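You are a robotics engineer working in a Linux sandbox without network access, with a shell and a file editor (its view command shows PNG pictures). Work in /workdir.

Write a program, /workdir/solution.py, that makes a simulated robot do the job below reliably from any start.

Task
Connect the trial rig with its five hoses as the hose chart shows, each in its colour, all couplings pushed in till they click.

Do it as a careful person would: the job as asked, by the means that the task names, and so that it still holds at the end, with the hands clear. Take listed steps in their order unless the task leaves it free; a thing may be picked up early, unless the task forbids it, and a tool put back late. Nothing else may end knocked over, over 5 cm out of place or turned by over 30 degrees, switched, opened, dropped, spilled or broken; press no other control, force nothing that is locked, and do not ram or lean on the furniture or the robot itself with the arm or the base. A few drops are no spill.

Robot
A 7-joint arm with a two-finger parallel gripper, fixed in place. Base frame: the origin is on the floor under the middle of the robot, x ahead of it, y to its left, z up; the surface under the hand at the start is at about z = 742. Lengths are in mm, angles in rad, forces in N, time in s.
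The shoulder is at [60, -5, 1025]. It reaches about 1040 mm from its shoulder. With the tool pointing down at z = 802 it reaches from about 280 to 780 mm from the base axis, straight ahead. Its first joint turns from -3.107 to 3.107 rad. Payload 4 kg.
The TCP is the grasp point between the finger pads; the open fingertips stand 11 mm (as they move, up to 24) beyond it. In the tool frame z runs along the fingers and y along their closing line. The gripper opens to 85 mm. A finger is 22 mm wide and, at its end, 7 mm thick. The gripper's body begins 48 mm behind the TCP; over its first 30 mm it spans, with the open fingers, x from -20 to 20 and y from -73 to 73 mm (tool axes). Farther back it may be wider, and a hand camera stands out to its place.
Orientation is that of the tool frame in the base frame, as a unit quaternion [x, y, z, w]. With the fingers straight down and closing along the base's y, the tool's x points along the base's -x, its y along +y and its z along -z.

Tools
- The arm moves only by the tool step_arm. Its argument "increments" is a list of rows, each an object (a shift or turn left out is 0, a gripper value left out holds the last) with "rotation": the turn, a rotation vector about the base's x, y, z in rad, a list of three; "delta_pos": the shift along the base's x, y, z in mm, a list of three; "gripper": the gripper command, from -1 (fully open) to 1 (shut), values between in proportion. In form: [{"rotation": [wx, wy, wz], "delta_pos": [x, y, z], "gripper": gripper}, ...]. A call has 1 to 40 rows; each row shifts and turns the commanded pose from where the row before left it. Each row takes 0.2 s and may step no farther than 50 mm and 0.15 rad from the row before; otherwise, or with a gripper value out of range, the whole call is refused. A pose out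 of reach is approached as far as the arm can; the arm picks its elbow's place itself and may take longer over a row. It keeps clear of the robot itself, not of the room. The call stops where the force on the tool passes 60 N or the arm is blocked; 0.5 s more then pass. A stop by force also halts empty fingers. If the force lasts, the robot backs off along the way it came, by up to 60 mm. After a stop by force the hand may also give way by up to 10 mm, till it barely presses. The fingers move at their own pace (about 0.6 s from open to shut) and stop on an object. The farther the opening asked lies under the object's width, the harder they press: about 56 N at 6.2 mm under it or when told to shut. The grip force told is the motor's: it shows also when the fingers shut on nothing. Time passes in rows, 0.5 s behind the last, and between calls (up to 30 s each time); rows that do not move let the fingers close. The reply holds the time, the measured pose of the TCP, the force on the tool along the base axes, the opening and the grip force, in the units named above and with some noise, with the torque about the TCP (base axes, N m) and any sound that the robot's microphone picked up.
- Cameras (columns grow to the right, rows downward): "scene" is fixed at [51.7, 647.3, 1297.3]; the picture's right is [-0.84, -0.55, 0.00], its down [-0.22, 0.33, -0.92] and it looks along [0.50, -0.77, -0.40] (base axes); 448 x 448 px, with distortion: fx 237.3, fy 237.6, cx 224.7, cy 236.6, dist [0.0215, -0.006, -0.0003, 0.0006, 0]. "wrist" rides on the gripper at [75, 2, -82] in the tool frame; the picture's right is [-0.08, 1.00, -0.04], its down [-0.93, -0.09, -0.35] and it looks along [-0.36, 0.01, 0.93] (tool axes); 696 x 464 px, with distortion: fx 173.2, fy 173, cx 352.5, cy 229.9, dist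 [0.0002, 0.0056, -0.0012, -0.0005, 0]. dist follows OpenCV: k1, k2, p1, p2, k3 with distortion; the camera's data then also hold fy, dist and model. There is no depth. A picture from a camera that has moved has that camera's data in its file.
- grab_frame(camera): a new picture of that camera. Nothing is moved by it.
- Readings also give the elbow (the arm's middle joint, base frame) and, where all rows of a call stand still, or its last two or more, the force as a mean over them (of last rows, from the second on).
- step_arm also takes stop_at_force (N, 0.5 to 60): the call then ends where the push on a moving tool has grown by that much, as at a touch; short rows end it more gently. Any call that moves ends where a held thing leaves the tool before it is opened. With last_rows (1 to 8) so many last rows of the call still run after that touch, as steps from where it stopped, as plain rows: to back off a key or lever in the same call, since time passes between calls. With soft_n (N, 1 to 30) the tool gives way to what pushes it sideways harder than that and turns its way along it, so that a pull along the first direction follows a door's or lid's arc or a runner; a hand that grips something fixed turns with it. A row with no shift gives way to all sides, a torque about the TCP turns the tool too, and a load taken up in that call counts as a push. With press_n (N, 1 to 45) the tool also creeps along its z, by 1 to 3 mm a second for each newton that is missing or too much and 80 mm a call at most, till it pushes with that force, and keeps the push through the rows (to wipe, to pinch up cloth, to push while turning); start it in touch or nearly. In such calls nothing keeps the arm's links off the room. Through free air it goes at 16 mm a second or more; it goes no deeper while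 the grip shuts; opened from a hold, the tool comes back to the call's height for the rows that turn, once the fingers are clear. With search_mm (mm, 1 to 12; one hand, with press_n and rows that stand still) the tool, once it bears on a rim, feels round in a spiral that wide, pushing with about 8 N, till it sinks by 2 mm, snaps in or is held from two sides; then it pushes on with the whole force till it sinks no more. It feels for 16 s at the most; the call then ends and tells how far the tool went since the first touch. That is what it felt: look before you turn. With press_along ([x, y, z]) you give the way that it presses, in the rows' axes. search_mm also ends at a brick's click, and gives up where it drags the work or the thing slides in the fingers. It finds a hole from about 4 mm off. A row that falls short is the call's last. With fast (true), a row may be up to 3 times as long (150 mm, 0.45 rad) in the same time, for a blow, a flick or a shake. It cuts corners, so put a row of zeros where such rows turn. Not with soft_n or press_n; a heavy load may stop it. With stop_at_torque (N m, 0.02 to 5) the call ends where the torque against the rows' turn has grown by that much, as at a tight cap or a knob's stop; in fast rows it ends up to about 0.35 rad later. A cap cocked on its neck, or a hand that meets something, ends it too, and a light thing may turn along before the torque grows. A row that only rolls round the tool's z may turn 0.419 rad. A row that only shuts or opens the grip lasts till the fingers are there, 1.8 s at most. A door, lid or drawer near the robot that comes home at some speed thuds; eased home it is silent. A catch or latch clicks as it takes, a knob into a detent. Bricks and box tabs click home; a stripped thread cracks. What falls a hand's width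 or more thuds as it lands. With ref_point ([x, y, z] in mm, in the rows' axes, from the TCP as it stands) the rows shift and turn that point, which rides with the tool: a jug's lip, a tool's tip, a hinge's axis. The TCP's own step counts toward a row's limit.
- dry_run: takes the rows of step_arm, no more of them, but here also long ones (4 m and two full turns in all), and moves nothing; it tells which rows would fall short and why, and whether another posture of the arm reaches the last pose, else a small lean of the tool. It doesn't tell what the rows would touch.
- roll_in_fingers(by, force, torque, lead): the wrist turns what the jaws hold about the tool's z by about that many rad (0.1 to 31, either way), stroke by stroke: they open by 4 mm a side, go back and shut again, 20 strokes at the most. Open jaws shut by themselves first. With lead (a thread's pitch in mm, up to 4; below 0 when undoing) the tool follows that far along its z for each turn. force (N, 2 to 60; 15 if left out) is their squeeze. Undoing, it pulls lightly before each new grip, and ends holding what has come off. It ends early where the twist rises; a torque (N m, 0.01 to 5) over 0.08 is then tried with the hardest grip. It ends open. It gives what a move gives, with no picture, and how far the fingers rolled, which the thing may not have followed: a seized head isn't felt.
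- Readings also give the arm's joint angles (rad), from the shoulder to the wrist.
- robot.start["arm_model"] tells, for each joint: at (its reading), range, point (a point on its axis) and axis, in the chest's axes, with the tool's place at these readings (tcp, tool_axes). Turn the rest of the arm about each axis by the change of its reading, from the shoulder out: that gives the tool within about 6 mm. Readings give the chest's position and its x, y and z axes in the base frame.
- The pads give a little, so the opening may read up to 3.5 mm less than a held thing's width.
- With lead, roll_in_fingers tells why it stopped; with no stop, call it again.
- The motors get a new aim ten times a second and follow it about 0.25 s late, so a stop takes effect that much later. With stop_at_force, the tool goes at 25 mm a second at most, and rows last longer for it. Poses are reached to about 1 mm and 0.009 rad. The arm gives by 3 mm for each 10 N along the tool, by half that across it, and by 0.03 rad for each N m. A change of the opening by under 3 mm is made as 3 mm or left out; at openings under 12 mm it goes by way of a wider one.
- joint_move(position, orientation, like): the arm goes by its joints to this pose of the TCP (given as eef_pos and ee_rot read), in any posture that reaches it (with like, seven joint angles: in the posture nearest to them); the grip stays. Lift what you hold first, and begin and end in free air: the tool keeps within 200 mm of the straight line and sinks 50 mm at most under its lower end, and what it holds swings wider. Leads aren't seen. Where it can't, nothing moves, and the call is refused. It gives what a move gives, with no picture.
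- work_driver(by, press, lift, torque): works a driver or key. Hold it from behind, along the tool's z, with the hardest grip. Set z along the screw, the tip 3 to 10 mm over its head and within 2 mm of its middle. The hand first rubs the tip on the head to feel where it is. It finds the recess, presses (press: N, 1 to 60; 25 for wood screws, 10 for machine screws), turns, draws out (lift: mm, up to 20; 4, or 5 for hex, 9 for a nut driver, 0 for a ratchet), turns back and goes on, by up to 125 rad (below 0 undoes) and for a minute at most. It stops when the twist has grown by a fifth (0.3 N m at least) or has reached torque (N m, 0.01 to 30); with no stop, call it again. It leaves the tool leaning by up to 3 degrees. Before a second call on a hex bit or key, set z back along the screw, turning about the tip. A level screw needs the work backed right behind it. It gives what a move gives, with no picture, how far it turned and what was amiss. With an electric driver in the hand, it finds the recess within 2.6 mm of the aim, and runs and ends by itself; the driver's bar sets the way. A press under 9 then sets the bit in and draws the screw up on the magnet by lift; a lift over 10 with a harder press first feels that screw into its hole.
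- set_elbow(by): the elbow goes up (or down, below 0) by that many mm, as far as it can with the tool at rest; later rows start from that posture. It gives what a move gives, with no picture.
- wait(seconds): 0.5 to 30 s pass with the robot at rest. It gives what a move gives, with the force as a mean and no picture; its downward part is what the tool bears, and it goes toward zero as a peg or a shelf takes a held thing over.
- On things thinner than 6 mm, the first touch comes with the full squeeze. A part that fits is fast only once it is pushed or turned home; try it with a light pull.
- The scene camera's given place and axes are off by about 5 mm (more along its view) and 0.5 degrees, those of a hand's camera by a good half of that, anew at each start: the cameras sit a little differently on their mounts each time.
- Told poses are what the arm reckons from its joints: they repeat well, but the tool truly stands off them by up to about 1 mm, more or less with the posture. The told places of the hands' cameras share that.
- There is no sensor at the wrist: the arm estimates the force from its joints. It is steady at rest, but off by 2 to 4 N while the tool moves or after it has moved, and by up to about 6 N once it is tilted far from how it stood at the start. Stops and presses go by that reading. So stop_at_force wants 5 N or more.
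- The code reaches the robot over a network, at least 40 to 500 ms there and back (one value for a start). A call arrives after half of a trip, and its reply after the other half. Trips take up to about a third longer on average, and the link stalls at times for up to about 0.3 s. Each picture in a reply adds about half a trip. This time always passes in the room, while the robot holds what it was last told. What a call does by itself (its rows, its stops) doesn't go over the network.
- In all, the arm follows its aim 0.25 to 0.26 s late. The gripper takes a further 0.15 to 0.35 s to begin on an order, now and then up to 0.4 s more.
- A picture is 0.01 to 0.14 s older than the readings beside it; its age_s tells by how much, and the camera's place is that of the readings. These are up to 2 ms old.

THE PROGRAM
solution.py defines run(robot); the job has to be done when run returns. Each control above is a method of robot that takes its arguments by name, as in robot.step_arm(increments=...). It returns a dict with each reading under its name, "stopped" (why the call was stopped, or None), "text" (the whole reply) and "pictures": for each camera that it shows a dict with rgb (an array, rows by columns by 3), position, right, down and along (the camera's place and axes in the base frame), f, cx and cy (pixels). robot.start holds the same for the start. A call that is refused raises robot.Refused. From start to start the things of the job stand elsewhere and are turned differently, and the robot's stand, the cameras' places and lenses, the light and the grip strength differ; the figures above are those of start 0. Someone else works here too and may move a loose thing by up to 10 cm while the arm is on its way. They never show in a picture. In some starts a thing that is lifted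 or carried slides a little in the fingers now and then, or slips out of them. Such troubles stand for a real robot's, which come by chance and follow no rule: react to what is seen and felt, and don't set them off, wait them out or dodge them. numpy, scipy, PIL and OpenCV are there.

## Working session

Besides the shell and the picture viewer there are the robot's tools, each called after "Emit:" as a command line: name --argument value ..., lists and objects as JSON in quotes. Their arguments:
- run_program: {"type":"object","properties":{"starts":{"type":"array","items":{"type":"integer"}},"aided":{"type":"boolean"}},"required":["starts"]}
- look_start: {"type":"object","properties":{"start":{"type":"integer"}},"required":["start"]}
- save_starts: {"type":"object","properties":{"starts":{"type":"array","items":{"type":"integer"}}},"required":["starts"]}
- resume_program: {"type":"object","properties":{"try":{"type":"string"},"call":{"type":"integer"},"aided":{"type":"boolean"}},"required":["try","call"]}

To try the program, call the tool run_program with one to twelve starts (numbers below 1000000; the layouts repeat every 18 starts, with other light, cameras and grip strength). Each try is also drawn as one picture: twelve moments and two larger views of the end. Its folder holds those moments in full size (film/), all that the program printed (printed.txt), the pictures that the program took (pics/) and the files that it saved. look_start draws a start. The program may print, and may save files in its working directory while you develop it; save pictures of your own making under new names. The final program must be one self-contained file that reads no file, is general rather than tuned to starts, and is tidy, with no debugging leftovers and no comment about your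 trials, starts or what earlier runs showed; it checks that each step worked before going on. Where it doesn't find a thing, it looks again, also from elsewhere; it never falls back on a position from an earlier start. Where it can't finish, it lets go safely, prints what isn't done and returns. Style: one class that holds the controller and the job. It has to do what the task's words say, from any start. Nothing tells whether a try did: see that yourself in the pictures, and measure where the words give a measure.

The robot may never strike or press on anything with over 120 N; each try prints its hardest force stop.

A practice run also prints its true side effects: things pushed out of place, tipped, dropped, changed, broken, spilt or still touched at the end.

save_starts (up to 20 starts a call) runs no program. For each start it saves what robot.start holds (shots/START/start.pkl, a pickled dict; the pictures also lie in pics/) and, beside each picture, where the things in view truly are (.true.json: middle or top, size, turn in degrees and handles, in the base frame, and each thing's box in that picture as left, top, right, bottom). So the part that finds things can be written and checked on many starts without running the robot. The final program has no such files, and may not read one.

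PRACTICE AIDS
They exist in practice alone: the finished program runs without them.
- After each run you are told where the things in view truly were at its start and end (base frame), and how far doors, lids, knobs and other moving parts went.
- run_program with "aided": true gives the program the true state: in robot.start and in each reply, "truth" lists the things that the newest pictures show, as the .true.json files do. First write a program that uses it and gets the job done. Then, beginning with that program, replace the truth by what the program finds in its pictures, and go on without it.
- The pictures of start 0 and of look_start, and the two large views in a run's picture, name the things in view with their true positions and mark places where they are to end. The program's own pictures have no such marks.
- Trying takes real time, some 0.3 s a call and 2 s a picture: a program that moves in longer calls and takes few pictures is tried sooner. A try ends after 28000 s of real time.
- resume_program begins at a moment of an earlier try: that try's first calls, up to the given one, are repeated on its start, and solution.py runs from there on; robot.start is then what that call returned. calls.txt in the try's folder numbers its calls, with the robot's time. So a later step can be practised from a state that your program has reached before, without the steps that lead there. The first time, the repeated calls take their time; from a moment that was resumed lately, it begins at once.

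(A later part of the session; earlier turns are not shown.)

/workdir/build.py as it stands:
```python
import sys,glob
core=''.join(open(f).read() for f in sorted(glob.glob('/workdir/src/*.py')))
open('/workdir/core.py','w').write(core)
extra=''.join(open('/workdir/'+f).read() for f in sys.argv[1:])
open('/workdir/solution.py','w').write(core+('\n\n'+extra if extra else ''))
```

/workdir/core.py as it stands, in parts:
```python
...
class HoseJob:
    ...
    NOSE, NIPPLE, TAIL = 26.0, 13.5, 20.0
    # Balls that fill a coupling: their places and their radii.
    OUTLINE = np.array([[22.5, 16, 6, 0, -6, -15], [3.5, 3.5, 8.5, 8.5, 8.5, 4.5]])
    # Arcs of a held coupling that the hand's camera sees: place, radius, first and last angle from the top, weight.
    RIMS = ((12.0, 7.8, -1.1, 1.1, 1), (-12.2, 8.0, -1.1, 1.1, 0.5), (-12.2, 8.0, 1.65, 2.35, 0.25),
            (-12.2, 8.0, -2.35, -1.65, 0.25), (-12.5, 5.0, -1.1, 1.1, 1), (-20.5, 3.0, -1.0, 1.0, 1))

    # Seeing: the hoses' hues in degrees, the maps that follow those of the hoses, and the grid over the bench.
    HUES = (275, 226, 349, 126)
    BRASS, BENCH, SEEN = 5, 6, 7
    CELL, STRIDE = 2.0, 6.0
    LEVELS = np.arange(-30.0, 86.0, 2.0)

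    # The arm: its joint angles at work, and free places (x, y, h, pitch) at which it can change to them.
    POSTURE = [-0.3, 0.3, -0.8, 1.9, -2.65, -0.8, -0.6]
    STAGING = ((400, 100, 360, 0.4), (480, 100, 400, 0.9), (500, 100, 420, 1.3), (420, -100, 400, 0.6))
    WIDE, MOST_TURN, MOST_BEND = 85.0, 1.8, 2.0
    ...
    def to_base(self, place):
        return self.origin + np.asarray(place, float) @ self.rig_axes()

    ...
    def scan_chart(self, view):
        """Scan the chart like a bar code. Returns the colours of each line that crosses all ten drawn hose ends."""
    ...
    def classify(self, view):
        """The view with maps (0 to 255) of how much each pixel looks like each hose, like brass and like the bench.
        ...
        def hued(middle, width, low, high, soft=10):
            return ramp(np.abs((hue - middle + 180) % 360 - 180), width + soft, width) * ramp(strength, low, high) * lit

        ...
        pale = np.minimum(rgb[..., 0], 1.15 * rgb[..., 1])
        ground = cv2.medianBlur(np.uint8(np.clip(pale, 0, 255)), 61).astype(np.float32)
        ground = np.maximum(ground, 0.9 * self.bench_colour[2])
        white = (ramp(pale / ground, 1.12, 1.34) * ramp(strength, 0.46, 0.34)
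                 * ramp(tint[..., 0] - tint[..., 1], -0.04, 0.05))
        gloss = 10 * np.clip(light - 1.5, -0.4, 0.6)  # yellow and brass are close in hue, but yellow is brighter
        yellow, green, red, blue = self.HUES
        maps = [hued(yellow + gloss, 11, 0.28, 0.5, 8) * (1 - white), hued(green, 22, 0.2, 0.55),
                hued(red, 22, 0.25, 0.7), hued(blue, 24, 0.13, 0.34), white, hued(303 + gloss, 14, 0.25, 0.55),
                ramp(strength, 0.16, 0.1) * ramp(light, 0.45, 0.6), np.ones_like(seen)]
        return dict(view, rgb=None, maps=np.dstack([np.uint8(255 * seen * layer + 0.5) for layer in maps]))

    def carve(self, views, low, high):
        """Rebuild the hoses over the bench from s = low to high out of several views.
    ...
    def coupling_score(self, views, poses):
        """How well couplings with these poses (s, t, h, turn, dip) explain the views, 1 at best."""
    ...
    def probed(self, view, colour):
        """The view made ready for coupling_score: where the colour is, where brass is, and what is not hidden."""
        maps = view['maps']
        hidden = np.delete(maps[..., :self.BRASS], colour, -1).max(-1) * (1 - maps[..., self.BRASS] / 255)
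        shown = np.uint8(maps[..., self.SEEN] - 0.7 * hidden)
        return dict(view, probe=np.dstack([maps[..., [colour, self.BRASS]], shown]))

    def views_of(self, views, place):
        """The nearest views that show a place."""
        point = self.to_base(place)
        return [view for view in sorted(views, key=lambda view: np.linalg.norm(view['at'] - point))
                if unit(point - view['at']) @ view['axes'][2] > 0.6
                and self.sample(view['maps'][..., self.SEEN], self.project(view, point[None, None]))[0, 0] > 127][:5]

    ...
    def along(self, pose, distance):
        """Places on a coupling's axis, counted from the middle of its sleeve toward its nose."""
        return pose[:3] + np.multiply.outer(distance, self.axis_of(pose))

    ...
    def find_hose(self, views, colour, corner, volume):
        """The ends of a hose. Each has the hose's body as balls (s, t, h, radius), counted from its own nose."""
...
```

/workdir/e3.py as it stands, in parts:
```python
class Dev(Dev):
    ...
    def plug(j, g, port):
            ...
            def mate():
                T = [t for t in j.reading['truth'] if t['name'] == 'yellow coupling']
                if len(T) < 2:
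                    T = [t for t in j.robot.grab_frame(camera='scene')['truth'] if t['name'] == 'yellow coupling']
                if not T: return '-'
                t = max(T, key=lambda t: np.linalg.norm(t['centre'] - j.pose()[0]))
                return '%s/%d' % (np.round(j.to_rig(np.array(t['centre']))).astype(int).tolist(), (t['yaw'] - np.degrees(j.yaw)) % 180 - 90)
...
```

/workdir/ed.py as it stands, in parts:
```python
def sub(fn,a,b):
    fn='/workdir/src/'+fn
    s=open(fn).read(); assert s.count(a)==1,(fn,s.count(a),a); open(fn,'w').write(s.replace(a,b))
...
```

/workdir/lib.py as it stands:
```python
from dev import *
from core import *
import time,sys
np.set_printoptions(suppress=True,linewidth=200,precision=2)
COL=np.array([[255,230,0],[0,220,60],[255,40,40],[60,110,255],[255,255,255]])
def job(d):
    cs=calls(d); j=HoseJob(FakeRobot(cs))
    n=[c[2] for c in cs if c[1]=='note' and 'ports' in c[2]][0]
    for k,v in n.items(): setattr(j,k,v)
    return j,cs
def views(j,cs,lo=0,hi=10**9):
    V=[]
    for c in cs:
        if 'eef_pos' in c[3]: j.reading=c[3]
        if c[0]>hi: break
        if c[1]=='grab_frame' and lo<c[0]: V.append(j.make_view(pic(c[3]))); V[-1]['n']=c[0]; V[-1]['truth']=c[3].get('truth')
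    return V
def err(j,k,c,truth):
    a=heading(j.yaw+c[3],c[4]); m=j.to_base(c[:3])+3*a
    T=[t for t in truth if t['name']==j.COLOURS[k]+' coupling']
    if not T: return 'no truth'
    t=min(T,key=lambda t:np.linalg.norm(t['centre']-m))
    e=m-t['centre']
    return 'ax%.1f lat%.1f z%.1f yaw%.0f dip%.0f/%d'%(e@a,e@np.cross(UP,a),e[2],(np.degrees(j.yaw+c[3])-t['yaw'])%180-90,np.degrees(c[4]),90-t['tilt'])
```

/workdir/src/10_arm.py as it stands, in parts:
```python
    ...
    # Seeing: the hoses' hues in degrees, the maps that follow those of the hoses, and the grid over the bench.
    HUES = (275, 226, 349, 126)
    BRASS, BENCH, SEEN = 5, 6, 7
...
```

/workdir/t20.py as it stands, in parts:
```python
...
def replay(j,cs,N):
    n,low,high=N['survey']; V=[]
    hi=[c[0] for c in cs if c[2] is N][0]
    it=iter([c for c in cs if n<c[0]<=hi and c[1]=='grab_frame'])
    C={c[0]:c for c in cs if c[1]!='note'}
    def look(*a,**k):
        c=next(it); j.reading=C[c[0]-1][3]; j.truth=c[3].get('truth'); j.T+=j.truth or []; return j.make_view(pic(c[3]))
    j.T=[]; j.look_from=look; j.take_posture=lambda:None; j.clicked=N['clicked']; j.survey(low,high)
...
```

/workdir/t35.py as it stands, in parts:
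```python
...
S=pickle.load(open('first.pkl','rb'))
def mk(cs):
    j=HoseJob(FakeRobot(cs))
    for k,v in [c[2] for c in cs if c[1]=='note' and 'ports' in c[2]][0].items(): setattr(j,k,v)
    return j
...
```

```bash
cd /workdir && cat > t36.py <<'E'
from t35 import *
import core,types
src=open('core.py').read()
def variant(dy,db):
    m=types.ModuleType('m'); exec(src.replace('HUES = (275,','HUES = (%d,'%(275+dy)).replace('hued(303 + gloss','hued(%d + gloss'%(303+db)),m.__dict__); return m.HoseJob
VAR=[(-4,-4),(0,0),(4,0),(4,4),(8,8)]; K=[variant(*v) for v in VAR]; print(VAR)
for k in sys.argv[1:]:
    cs=S[k]; j=mk(cs); N=cs[-1][2]; E=[e for e in N['ends'] if e['colour']==0]
    V=sorted(views(j,cs,N['survey'][0]),key=lambda v:np.linalg.norm(v['at']-j.to_base(E[0]['pose'][:3])))[:6]; T=sum([v['truth'] or [] for v in V],[]); o=[]
    for C in K:
        j.__class__=C; cv=[j.classify(v) for v in V]; s=E[0]['pose'][0]
        corner,vol,b=j.carve(cv,s-220,s+220); e=j.find_hose(cv,0,corner,vol[0]); pv=[j.probed(v,0) for v in cv]
        sc=[j.coupling_score(j.views_of(pv,x['pose'][:3]),x['pose'][None])[0] for x in e]
        er=[min(np.linalg.norm(j.to_base(j.along(x['pose'],3.0))-t['centre']) for t in T if t['name']=='yellow coupling') for x in e]
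        o.append('%d%s %.2f %.1f'%(len(e),'w' if e and e[0]['whole'] else '-',min(sc,default=0),max(er,default=0)))
    print('%4s'%k,' | '.join(o),flush=True)
E
(timeout 550 python3 t36.py 122 119 112 108 3 11 7 8 > o1.txt &  timeout 550 python3 t36.py 0 17 115 117 110 6 9 10 > o2.txt; wait); cat o1.txt o2.txt
```

```text
[(-4, -4), (0, 0), (4, 0), (4, 4), (8, 8)]
 122 2w 0.43 2.7 | 2w 0.56 1.8 | 2w 0.59 1.0 | 2w 0.59 1.1 | 2w 0.66 0.6
 119 2w 0.62 2.0 | 2w 0.73 0.8 | 2w 0.77 1.0 | 2w 0.76 0.9 | 2w 0.79 1.0
 112 2w 0.53 1.5 | 2w 0.67 1.2 | 2w 0.72 1.3 | 2w 0.71 1.3 | 2w 0.69 1.6
 108 2w 0.52 1.4 | 2w 0.60 1.1 | 2w 0.66 1.1 | 2w 0.66 1.1 | 2w 0.69 1.1
   3 2w 0.46 0.8 | 2w 0.58 1.0 | 2w 0.68 1.2 | 2w 0.68 1.1 | 2w 0.69 1.5
  11 2w 0.51 2.9 | 2w 0.58 2.0 | 2w 0.64 2.2 | 2w 0.64 2.1 | 2w 0.65 2.9
   7 2w 0.53 1.5 | 2w 0.73 1.3 | 2w 0.79 1.2 | 2w 0.79 1.4 | 2w 0.80 1.1
   8 2w 0.58 2.6 | 2w 0.73 2.2 | 2w 0.79 2.5 | 2w 0.78 2.5 | 2w 0.80 2.7
[(-4, -4), (0, 0), (4, 0), (4, 4), (8, 8)]
   0 2w 0.56 0.8 | 2w 0.59 0.6 | 2w 0.60 0.6 | 2w 0.60 0.7 | 2w 0.57 1.0
  17 2w 0.66 1.9 | 2w 0.70 1.7 | 2w 0.74 1.7 | 2w 0.73 2.1 | 2w 0.72 2.2
 115 2w 0.73 1.4 | 2w 0.77 1.5 | 2w 0.80 1.4 | 2w 0.79 1.7 | 2w 0.75 1.5
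 117 2w 0.70 0.8 | 2w 0.70 1.2 | 2w 0.72 1.4 | 2w 0.71 1.4 | 2w 0.63 1.7
 110 2- 0.73 1.2 | 2- 0.75 0.8 | 2- 0.77 0.8 | 2- 0.75 0.8 | 2- 0.74 0.9
   6 2- 0.57 0.8 | 2- 0.61 0.8 | 2- 0.62 0.7 | 2- 0.61 0.7 | 2- 0.61 0.6
   9 2w 0.65 1.8 | 2w 0.67 1.9 | 2w 0.68 1.9 | 2w 0.66 1.8 | 2w 0.65 1.9
  10 2w 0.69 1.6 | 2w 0.71 1.2 | 2w 0.74 1.1 | 2w 0.72 1.0 | 2w 0.70 1.2
```

```bash
cd /workdir && python3 - <<'E'
from ed import *
sub('10_arm.py','HUES = (275, 226, 349, 126)','HUES = (280, 228, 346, 128)')
sub('40_see.py','hued(303 + gloss','hued(304 + gloss')
E
python3 build.py; cat > t37.py <<'E'
from t20 import *
for d in sys.argv[1:]:
    j,cs=job('runs/'+d); o=[]
    for c in [c for c in cs if c[1]=='note' and 'survey' in c[2]][1::2]+[c for c in cs if c[1]=='note' and 'survey' in c[2] and len(c[2]['ends'])<10]:
        replay(j,cs,c[2])
        er=max(min(np.linalg.norm(j.to_base(j.along(x['pose'],3.0))-t['centre']) for t in j.T if t['name']==j.COLOURS[x['colour']]+' coupling') for x in j.ends)
        o.append('%d:%d/%.1f'%(c[0],sum(e['whole'] for e in j.ends),er))
    print(d,*o,flush=True)
E
(timeout 560 python3 t37.py 021_start112 021_start115 021_start122 > o1.txt & timeout 560 python3 t37.py 021_start117 018_start17 021_start123 > o2.txt; wait); cat o1.txt o2.txt
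```

```text
021_start112 82:10/1.4 162:10/1.5 266:10/1.4 359:10/1.7 472:10/1.5 535:10/1.9 638:10/1.5 730:10/1.0 472:10/1.5
021_start115 87:10/1.8 183:10/1.8 270:10/1.6 350:10/1.6 455:10/1.6 552:10/2.9 616:10/2.5 680:10/2.3 768:10/1.8 855:10/1.8 943:10/1.7 1043:10/1.8
021_start122 107:10/1.4 192:10/0.9 280:10/1.5 377:10/1.2 489:10/1.3 584:10/1.3 668:10/1.0 755:10/1.5 842:10/1.8
021_start117 83:10/1.9 181:10/1.7 267:10/1.5 366:10/1.6 448:10/1.9 538:10/1.7 642:10/1.8
018_start17 80:10/2.3 146:10/2.5 233:10/2.9 328:10/3.0 422:10/3.1 519:10/2.6 626:10/2.6
021_start123 83:10/1.4 174:10/1.8 280:10/1.5 376:10/1.7 455:10/2.2 543:10/1.6 633:10/1.6
```

```bash
cd /workdir && cat > t38.py <<'E'
from t35 import *
from collections import Counter
o=[]
for k,cs in S.items():
    j=mk(cs); want=[0]*10
    for c,l in enumerate(j.links): want[l[0]]=want[l[1]]=c
    r=[]
    for n in [c[0] for c in cs if c[1]=='grab_frame' and 'read_chart' in c[4]]:
        R=Counter(j.scan_chart(views(j,cs,n-1,n)[0])); r.append('%d/%d'%(R[tuple(want)],sum(R.values())))
    o.append(k+' '+''.join('ygrbw'[c] for c in want)+' '+' '.join(r))
print(' | '.join(o))
E
timeout 500 python3 t38.py
```

```text
123 yrgyrgbwbw 42/42 41/41 | 122 ybgybgrwrw 47/47 43/45 | 119 yrgyrgbwbw 48/51 44/45 | 117 ygbygbrwrw 32/34 39/43 | 116 ybgybgrwrw 47/47 39/39 | 115 ybgybgrwrw 46/47 49/49 | 112 ybgybgrwrw 41/41 50/51 | 110 ybgybgrwrw 45/48 49/50 | 109 ybrybrgwgw 42/42 44/44 | 108 ygbygbrwrw 37/37 44/46 | 6 ybgybgrwrw 47/47 44/46 | 3 ygrygrbwbw 46/48 51/51 | 16 ybgybgrwrw 22/25 48/49 | 12 ygrygrbwbw 27/27 42/43 | 11 yrgyrgbwbw 41/41 48/49 | 10 ygrygrbwbw 39/39 41/41 | 5 ybrybrgwgw 36/38 50/53 | 2 ybgybgrwrw 44/44 49/51 | 17 ygbygbrwrw 39/41 40/41 | 13 ygrygrbwbw 38/38 47/47 | 7 ybgybgrwrw 44/46 47/49 | 15 yrgyrgbwbw 41/41 41/41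 | 14 ybgybgrwrw 46/46 49/51 | 1 ybrybrgwgw 39/39 51/51 | 9 ygbygbrwrw 40/41 42/43 | 8 ybgybgrwrw 40/42 41/43 | 4 ybgybgrwrw 48/48 51/51 | 0 ygbygbrwrw 32/32 42/42
```

```bash
cd /workdir && python3 build.py && python3 -c "import solution" && cp solution.py final_a.py && cp -r src src_022 && md5sum solution.py && rm -rf runs/016* runs/015* runs/017*
```

```text
b72d21230eed2b3fce2bbe456bdcba02  solution.py
```

Emit:
run_program --starts '[1800,1801,1802,1803,1804,1805,1806,1807,1808]'

```text
start 1800: the program ran to its end; ended at 1115 s after 675 calls; force stops 0; side effects: none; picture: runs/022_start1800/film.png
truly, at the start (base frame, mm): yellow hose middle [728.0, 116.0, 746.0]; yellow coupling middle [836.0, 87.0, 751.0], turned -126.0 degrees; yellow coupling middle [745.0, 2.0, 751.0], turned -154.0 degrees; green hose middle [551.0, 29.0, 746.0]; green coupling middle [652.0, -14.0, 751.0], turned -129.0 degrees; green coupling middle [570.0, -76.0, 751.0], turned -150.0 degrees; red hose middle [520.0, -142.0, 746.0]; red coupling middle [622.0, -145.0, 751.0], turned -109.0 degrees; red coupling middle [602.0, -202.0, 751.0], turned -109.0 degrees; blue hose middle [421.0, -209.0, 746.0]; blue coupling middle [528.0, -228.0, 751.0], turned -118.0 degrees; blue coupling middle [474.0, -297.0, 751.0], turned -124.0 degrees; white hose middle [317.0, -340.0, 746.0]; white coupling middle [419.0, -357.0, 751.0], turned -117.0 degrees; white coupling middle [367.0, -437.0, 751.0], turned -145.0 degrees
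truly, at the end (base frame, mm): yellow hose middle [723.0, 10.0, 774.0]; yellow coupling middle [857.0, 33.0, 781.0], turned -131.0 degrees; yellow coupling middle [708.0, -125.0, 781.0], turned -134.0 degrees; green hose middle [668.0, -40.0, 767.0]; green coupling middle [793.0, -35.0, 781.0], turned -132.0 degrees; green coupling middle [672.0, -163.0, 781.0], turned -134.0 degrees; red hose middle [472.0, -240.0, 768.0]; red coupling middle [587.0, -254.0, 781.0], turned -133.0 degrees; red coupling middle [491.0, -355.0, 781.0], turned -134.0 degrees; blue hose middle [628.0, -86.0, 771.0]; blue coupling middle [757.0, -73.0, 781.0], turned -133.0 degrees; blue coupling middle [622.0, -216.0, 782.0], turned -135.0 degrees; white hose middle [422.0, -305.0, 771.0]; white coupling middle [552.0, -291.0, 781.0], turned -133.0 degrees; white coupling middle [415.0, -435.0, 781.0], turned -135.0 degrees

start 1801: the program ran to its end; ended at 1613 s after 869 calls; force stops 0; side effects: none; picture: runs/022_start1801/film.png
truly, at the start (base frame, mm): yellow hose middle [355.0, 472.0, 741.0]; yellow coupling middle [426.0, 560.0, 745.0], turned -57.0 degrees; yellow coupling middle [463.0, 447.0, 745.0], turned -83.0 degrees; green hose middle [432.0, 353.0, 741.0]; green coupling middle [530.0, 379.0, 745.0], turned -90.0 degrees; green coupling middle [527.0, 336.0, 745.0], turned -82.0 degrees; red hose middle [347.0, 211.0, 741.0]; red coupling middle [440.0, 273.0, 745.0], turned -73.0 degrees; red coupling middle [445.0, 157.0, 745.0], turned -103.0 degrees; blue hose middle [411.0, 75.0, 743.0]; blue coupling middle [510.0, 106.0, 745.0], turned -89.0 degrees; blue coupling middle [504.0, 38.0, 745.0], turned -94.0 degrees; white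 hose middle [416.0, 12.0, 743.0]; white coupling middle [515.0, -5.0, 746.0], turned -118.0 degrees; white coupling middle [488.0, -61.0, 745.0], turned -119.0 degrees
truly, at the end (base frame, mm): yellow hose middle [486.0, 441.0, 769.0]; yellow coupling middle [568.0, 549.0, 775.0], turned -89.0 degrees; yellow coupling middle [566.0, 331.0, 775.0], turned -91.0 degrees; green hose middle [470.0, 86.0, 762.0]; green coupling middle [563.0, 155.0, 775.0], turned -90.0 degrees; green coupling middle [562.0, 15.0, 775.0], turned -91.0 degrees; red hose middle [481.0, 307.0, 765.0]; red coupling middle [567.0, 404.0, 775.0], turned -90.0 degrees; red coupling middle [564.0, 206.0, 775.0], turned -92.0 degrees; blue hose middle [479.0, 368.0, 761.0]; blue coupling middle [567.0, 455.0, 775.0], turned -90.0 degrees; blue coupling middle [565.0, 279.0, 775.0], turned -92.0 degrees; white hose middle [477.0, 5.0, 766.0]; white coupling middle [563.0, 104.0, 775.0], turned -91.0 degrees; white coupling middle [560.0, -95.0, 775.0], turned -91.0 degrees

start 1802: the program ran to its end; ended at 1481 s after 814 calls; force stops 0; side effects: none; picture: runs/022_start1802/film.png
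truly, at the start (base frame, mm): yellow hose middle [366.0, 317.0, 734.0]; yellow coupling middle [456.0, 358.0, 744.0], turned -83.0 degrees; yellow coupling middle [466.0, 281.0, 744.0], turned -104.0 degrees; green hose middle [397.0, 171.0, 741.0]; green coupling middle [497.0, 179.0, 744.0], turned -104.0 degrees; green coupling middle [484.0, 115.0, 744.0], turned -107.0 degrees; red hose middle [502.0, 157.0, 739.0]; red coupling middle [601.0, 137.0, 744.0], turned -119.0 degrees; red coupling middle [573.0, 84.0, 744.0], turned -119.0 degrees; blue hose middle [477.0, -93.0, 745.0]; blue coupling middle [572.0, -90.0, 744.0], turned -111.0 degrees; blue coupling middle [567.0, -116.0, 744.0], turned -78.0 degrees; white hose middle [421.0, -148.0, 743.0]; white coupling middle [518.0, -168.0, 745.0], turned -118.0 degrees; white coupling middle [493.0, -215.0, 744.0], turned -104.0 degrees
truly, at the end (base frame, mm): yellow hose middle [578.0, 296.0, 767.0]; yellow coupling middle [671.0, 395.0, 774.0], turned -96.0 degrees; yellow coupling middle [647.0, 178.0, 774.0], turned -97.0 degrees; green hose middle [560.0, 160.0, 764.0]; green coupling middle [654.0, 250.0, 774.0], turned -95.0 degrees; green coupling middle [633.0, 53.0, 774.0], turned -97.0 degrees; red hose middle [529.0, -56.0, 758.0]; red coupling middle [628.0, 3.0, 774.0], turned -96.0 degrees; red coupling middle [612.0, -136.0, 773.0], turned -97.0 degrees; blue hose middle [565.0, 225.0, 765.0]; blue coupling middle [641.0, 127.0, 774.0], turned 82.0 degrees; blue coupling middle [660.0, 301.0, 774.0], turned 85.0 degrees; white hose middle [528.0, -135.0, 764.0]; white coupling middle [622.0, -48.0, 774.0], turned -96.0 degrees

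start 1803: the program ran to its end; ended at 1525 s after 878 calls; force stops 2, the hardest at 60 N; side effects: none; picture: runs/022_start1803/film.png
truly, at the start (base frame, mm): yellow hose middle [556.0, 324.0, 736.0]; yellow coupling middle [625.0, 398.0, 740.0], turned -60.0 degrees; yellow coupling middle [655.0, 346.0, 740.0], turned -60.0 degrees; green hose middle [527.0, 244.0, 739.0]; green coupling middle [620.0, 284.0, 741.0], turned -85.0 degrees; green coupling middle [627.0, 217.0, 740.0], turned -88.0 degrees; red hose middle [441.0, 98.0, 736.0]; red coupling middle [529.0, 153.0, 740.0], turned -79.0 degrees; red coupling middle [544.0, 70.0, 740.0], turned -88.0 degrees; blue hose middle [502.0, -1.0, 736.0]; blue coupling middle [598.0, -31.0, 740.0], turned -127.0 degrees; blue coupling middle [565.0, -79.0, 740.0], turned -123.0 degrees; white hose middle [464.0, -175.0, 736.0]; white coupling middle [557.0, -111.0, 740.0], turned -65.0 degrees; white coupling middle [557.0, -243.0, 740.0], turned -113.0 degrees
truly, at the end (base frame, mm): yellow hose middle [611.0, 311.0, 764.0]; yellow coupling middle [695.0, 417.0, 770.0], turned -91.0 degrees; yellow coupling middle [688.0, 199.0, 770.0], turned -92.0 degrees; green hose middle [602.0, 238.0, 756.0]; green coupling middle [692.0, 323.0, 770.0], turned -90.0 degrees; green coupling middle [686.0, 147.0, 770.0], turned -93.0 degrees; red hose middle [602.0, 175.0, 759.0]; red coupling middle [690.0, 271.0, 770.0], turned -90.0 degrees; red coupling middle [684.0, 74.0, 770.0], turned -93.0 degrees; blue hose middle [588.0, -45.0, 754.0]; blue coupling middle [682.0, 22.0, 770.0], turned -91.0 degrees; blue coupling middle [677.0, -117.0, 770.0], turned -93.0 degrees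; white hose middle [594.0, -124.0, 761.0]; white coupling middle [681.0, -28.0, 770.0], turned -92.0 degrees; white coupling middle [674.0, -227.0, 770.0], turned -93.0 degrees

start 1804: the program ran to its end; ended at 1624 s after 858 calls; force stops 0; side effects: none; picture: runs/022_start1804/film.png
truly, at the start (base frame, mm): yellow hose middle [528.0, 464.0, 736.0]; yellow coupling middle [631.0, 428.0, 740.0], turned -128.0 degrees; yellow coupling middle [551.0, 356.0, 740.0], turned -152.0 degrees; green hose middle [568.0, 225.0, 736.0]; green coupling middle [644.0, 307.0, 740.0], turned -65.0 degrees; green coupling middle [671.0, 210.0, 740.0], turned -66.0 degrees; red hose middle [539.0, 96.0, 736.0]; red coupling middle [637.0, 125.0, 740.0], turned -91.0 degrees; red coupling middle [635.0, 65.0, 740.0], turned -91.0 degrees; blue hose middle [505.0, -11.0, 736.0]; blue coupling middle [598.0, 29.0, 740.0], turned -84.0 degrees; blue coupling middle [604.0, -31.0, 740.0], turned -84.0 degrees; white hose middle [596.0, -44.0, 739.0]; white coupling middle [647.0, -130.0, 740.0], turned -170.0 degrees; white coupling middle [598.0, -144.0, 740.0], turned -161.0 degrees
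truly, at the end (base frame, mm): yellow hose middle [607.0, 336.0, 763.0]; yellow coupling middle [693.0, 442.0, 771.0], turned -90.0 degrees; yellow coupling middle [684.0, 224.0, 771.0], turned -92.0 degrees; green hose middle [598.0, 202.0, 760.0]; green coupling middle [687.0, 295.0, 771.0], turned -91.0 degrees; green coupling middle [679.0, 100.0, 771.0], turned -94.0 degrees; red hose middle [582.0, -19.0, 757.0]; red coupling middle [677.0, 47.0, 771.0], turned -92.0 degrees; red coupling middle [672.0, -92.0, 771.0], turned -93.0 degrees; blue hose middle [598.0, 263.0, 756.0]; blue coupling middle [689.0, 348.0, 771.0], turned -91.0 degrees; blue coupling middle [682.0, 171.0, 771.0], turned -93.0 degrees; white hose middle [586.0, -100.0, 764.0]; white coupling middle [675.0, -5.0, 772.0], turned -91.0 degrees; white coupling middle [668.0, -202.0, 771.0], turned -93.0 degrees

start 1805: the program ran to its end; ended at 1332 s after 807 calls; force stops 0; side effects: none; picture: runs/022_start1805/film.png
truly, at the start (base frame, mm): yellow hose middle [419.0, 515.0, 734.0]; yellow coupling middle [507.0, 554.0, 739.0], turned -81.0 degrees; yellow coupling middle [516.0, 526.0, 739.0], turned -69.0 degrees; green hose middle [376.0, 417.0, 734.0]; green coupling middle [476.0, 403.0, 739.0], turned -115.0 degrees; green coupling middle [451.0, 349.0, 739.0], turned -115.0 degrees; red hose middle [446.0, 196.0, 734.0]; red coupling middle [527.0, 256.0, 739.0], turned -73.0 degrees; red coupling middle [549.0, 193.0, 739.0], turned -74.0 degrees; blue hose middle [383.0, 161.0, 737.0]; blue coupling middle [477.0, 189.0, 739.0], turned -90.0 degrees; blue coupling middle [480.0, 145.0, 739.0], turned -83.0 degrees; white hose middle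 [454.0, -95.0, 734.0]; white coupling middle [550.0, -60.0, 739.0], turned -94.0 degrees; white coupling middle [549.0, -117.0, 739.0], turned -74.0 degrees
truly, at the end (base frame, mm): yellow hose middle [520.0, 463.0, 761.0]; yellow coupling middle [605.0, 570.0, 768.0], turned -90.0 degrees; yellow coupling middle [596.0, 351.0, 768.0], turned -93.0 degrees; green hose middle [496.0, 109.0, 754.0]; green coupling middle [590.0, 175.0, 768.0], turned -91.0 degrees; green coupling middle [585.0, 36.0, 768.0], turned -93.0 degrees; red hose middle [511.0, 330.0, 757.0]; red coupling middle [599.0, 425.0, 768.0], turned -91.0 degrees; red coupling middle [592.0, 226.0, 768.0], turned -94.0 degrees; blue hose middle [511.0, 391.0, 753.0]; blue coupling middle [601.0, 476.0, 768.0], turned -91.0 degrees; blue coupling middle [595.0, 300.0, 768.0], turned -93.0 degrees; white hose middle [501.0, 29.0, 758.0]; white coupling middle [588.0, 125.0, 768.0], turned -92.0 degrees; white coupling middle [581.0, -74.0, 768.0], turned -94.0 degrees

start 1806: the program ran to its end; ended at 1121 s after 670 calls; force stops 0; side effects: none; picture: runs/022_start1806/film.png
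truly, at the start (base frame, mm): yellow hose middle [202.0, 466.0, 740.0]; yellow coupling middle [295.0, 502.0, 752.0], turned -80.0 degrees; yellow coupling middle [298.0, 443.0, 752.0], turned -91.0 degrees; green hose middle [377.0, 375.0, 748.0]; green coupling middle [454.0, 443.0, 752.0], turned -83.0 degrees; green coupling middle [471.0, 377.0, 752.0], turned -86.0 degrees; red hose middle [368.0, 241.0, 748.0]; red coupling middle [471.0, 272.0, 752.0], turned -92.0 degrees; red coupling middle [449.0, 168.0, 752.0], turned -115.0 degrees; blue hose middle [425.0, 86.0, 748.0]; blue coupling middle [514.0, 57.0, 752.0], turned -125.0 degrees; blue coupling middle [507.0, 35.0, 752.0], turned -108.0 degrees; white hose middle [449.0, -158.0, 748.0]; white coupling middle [501.0, -72.0, 752.0], turned -56.0 degrees; white coupling middle [551.0, -131.0, 752.0], turned -57.0 degrees
truly, at the end (base frame, mm): yellow hose middle [434.0, 403.0, 774.0]; yellow coupling middle [502.0, 521.0, 781.0], turned -83.0 degrees; yellow coupling middle [525.0, 302.0, 781.0], turned -85.0 degrees; green hose middle [448.0, 262.0, 771.0]; green coupling middle [517.0, 376.0, 781.0], turned -83.0 degrees; green coupling middle [539.0, 177.0, 781.0], turned -86.0 degrees; red hose middle [460.0, 50.0, 768.0]; red coupling middle [544.0, 128.0, 781.0], turned -83.0 degrees; red coupling middle [558.0, -11.0, 781.0], turned -84.0 degrees; blue hose middle [435.0, 330.0, 766.0]; blue coupling middle [512.0, 426.0, 781.0], turned -83.0 degrees; blue coupling middle [531.0, 253.0, 781.0], turned -85.0 degrees; white hose middle [477.0, -29.0, 772.0]; white coupling middle [549.0, 79.0, 781.0], turned -84.0 degrees; white coupling middle [571.0, -120.0, 781.0], turned -85.0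 degrees

start 1807: the program ran to its end; ended at 1396 s after 752 calls; force stops 0; side effects: none; picture: runs/022_start1807/film.png
truly, at the start (base frame, mm): yellow hose middle [388.0, 470.0, 734.0]; yellow coupling middle [456.0, 537.0, 739.0], turned -70.0 degrees; yellow coupling middle [485.0, 504.0, 739.0], turned -52.0 degrees; green hose middle [485.0, 378.0, 734.0]; green coupling middle [586.0, 387.0, 739.0], turned -103.0 degrees; green coupling middle [573.0, 328.0, 739.0], turned -102.0 degrees; red hose middle [518.0, 156.0, 734.0]; red coupling middle [614.0, 194.0, 739.0], turned -86.0 degrees; red coupling middle [618.0, 134.0, 739.0], turned -86.0 degrees; blue hose middle [556.0, 41.0, 734.0]; blue coupling middle [659.0, 56.0, 739.0], turned -116.0 degrees; blue coupling middle [635.0, -31.0, 739.0], turned -100.0 degrees; white hose middle [487.0, -133.0, 734.0]; white coupling middle [574.0, -95.0, 739.0], turned -82.0 degrees; white coupling middle [584.0, -115.0, 739.0], turned -66.0 degrees
truly, at the end (base frame, mm): yellow hose middle [554.0, 401.0, 764.0]; yellow coupling middle [623.0, 517.0, 770.0], turned -83.0 degrees; yellow coupling middle [647.0, 301.0, 770.0], turned -84.0 degrees; green hose middle [564.0, 265.0, 759.0]; green coupling middle [639.0, 371.0, 770.0], turned -83.0 degrees; green coupling middle [660.0, 178.0, 770.0], turned -84.0 degrees; red hose middle [581.0, 46.0, 757.0]; red coupling middle [666.0, 125.0, 770.0], turned -83.0 degrees; red coupling middle [681.0, -14.0, 771.0], turned -85.0 degrees; blue hose middle [556.0, 325.0, 756.0]; blue coupling middle [633.0, 425.0, 770.0], turned -83.0 degrees; blue coupling middle [652.0, 247.0, 770.0], turned -84.0 degrees; white hose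 middle [597.0, -36.0, 761.0]; white coupling middle [672.0, 72.0, 770.0], turned -83.0 degrees; white coupling middle [693.0, -124.0, 770.0], turned -84.0 degrees

start 1808: the program ran to its end; ended at 1267 s after 720 calls; force stops 0; side effects: none; picture: runs/022_start1808/film.png
truly, at the start (base frame, mm): yellow hose middle [364.0, 407.0, 751.0]; yellow coupling middle [452.0, 453.0, 755.0], turned -80.0 degrees; yellow coupling middle [463.0, 412.0, 755.0], turned -70.0 degrees; green hose middle [331.0, 299.0, 756.0]; green coupling middle [423.0, 310.0, 756.0], turned 108.0 degrees; green coupling middle [420.0, 278.0, 757.0], turned 65.0 degrees; red hose middle [414.0, 139.0, 751.0]; red coupling middle [496.0, 200.0, 755.0], turned -71.0 degrees; red coupling middle [516.0, 143.0, 755.0], turned -71.0 degrees; blue hose middle [438.0, -58.0, 753.0]; blue coupling middle [490.0, 26.0, 755.0], turned -50.0 degrees; blue coupling middle [529.0, -10.0, 755.0], turned -46.0 degrees; white hose middle [469.0, -88.0, 754.0]; white coupling middle [570.0, -88.0, 756.0], turned -105.0 degrees; white coupling middle [559.0, -122.0, 755.0], turned -93.0 degrees
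truly, at the end (base frame, mm): yellow hose middle [458.0, 386.0, 782.0]; yellow coupling middle [529.0, 503.0, 786.0], turned -83.0 degrees; yellow coupling middle [550.0, 286.0, 786.0], turned -85.0 degrees; green hose middle [467.0, 251.0, 780.0]; green coupling middle [561.0, 162.0, 786.0], turned 95.0 degrees; green coupling middle [543.0, 357.0, 786.0], turned 97.0 degrees; red hose middle [480.0, 31.0, 772.0]; red coupling middle [566.0, 110.0, 786.0], turned -85.0 degrees; red coupling middle [579.0, -29.0, 786.0], turned -85.0 degrees; blue hose middle [458.0, 312.0, 772.0]; blue coupling middle [537.0, 410.0, 786.0], turned -83.0 degrees; blue coupling middle [554.0, 233.0, 786.0], turned -86.0 degrees; white hose middle [494.0, -49.0, 778.0]; white coupling middle [570.0, 57.0, 786.0], turned -83.0 degrees; white coupling middle [589.0, -138.0, 786.0], turned -86.0 degrees
```

```bash
cd /workdir && md5sum solution.py && wc -l solution.py && ls runs/022_start1803 && grep -n -i -E "stop|force|thud" runs/022_start1803/calls.txt | head -50; cat runs/022_start1803/printed.txt | head -30
```

```text
b72d21230eed2b3fce2bbe456bdcba02  solution.py
1190 solution.py
calls.txt
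film
film.png
pics
printed.txt
solution.py
```

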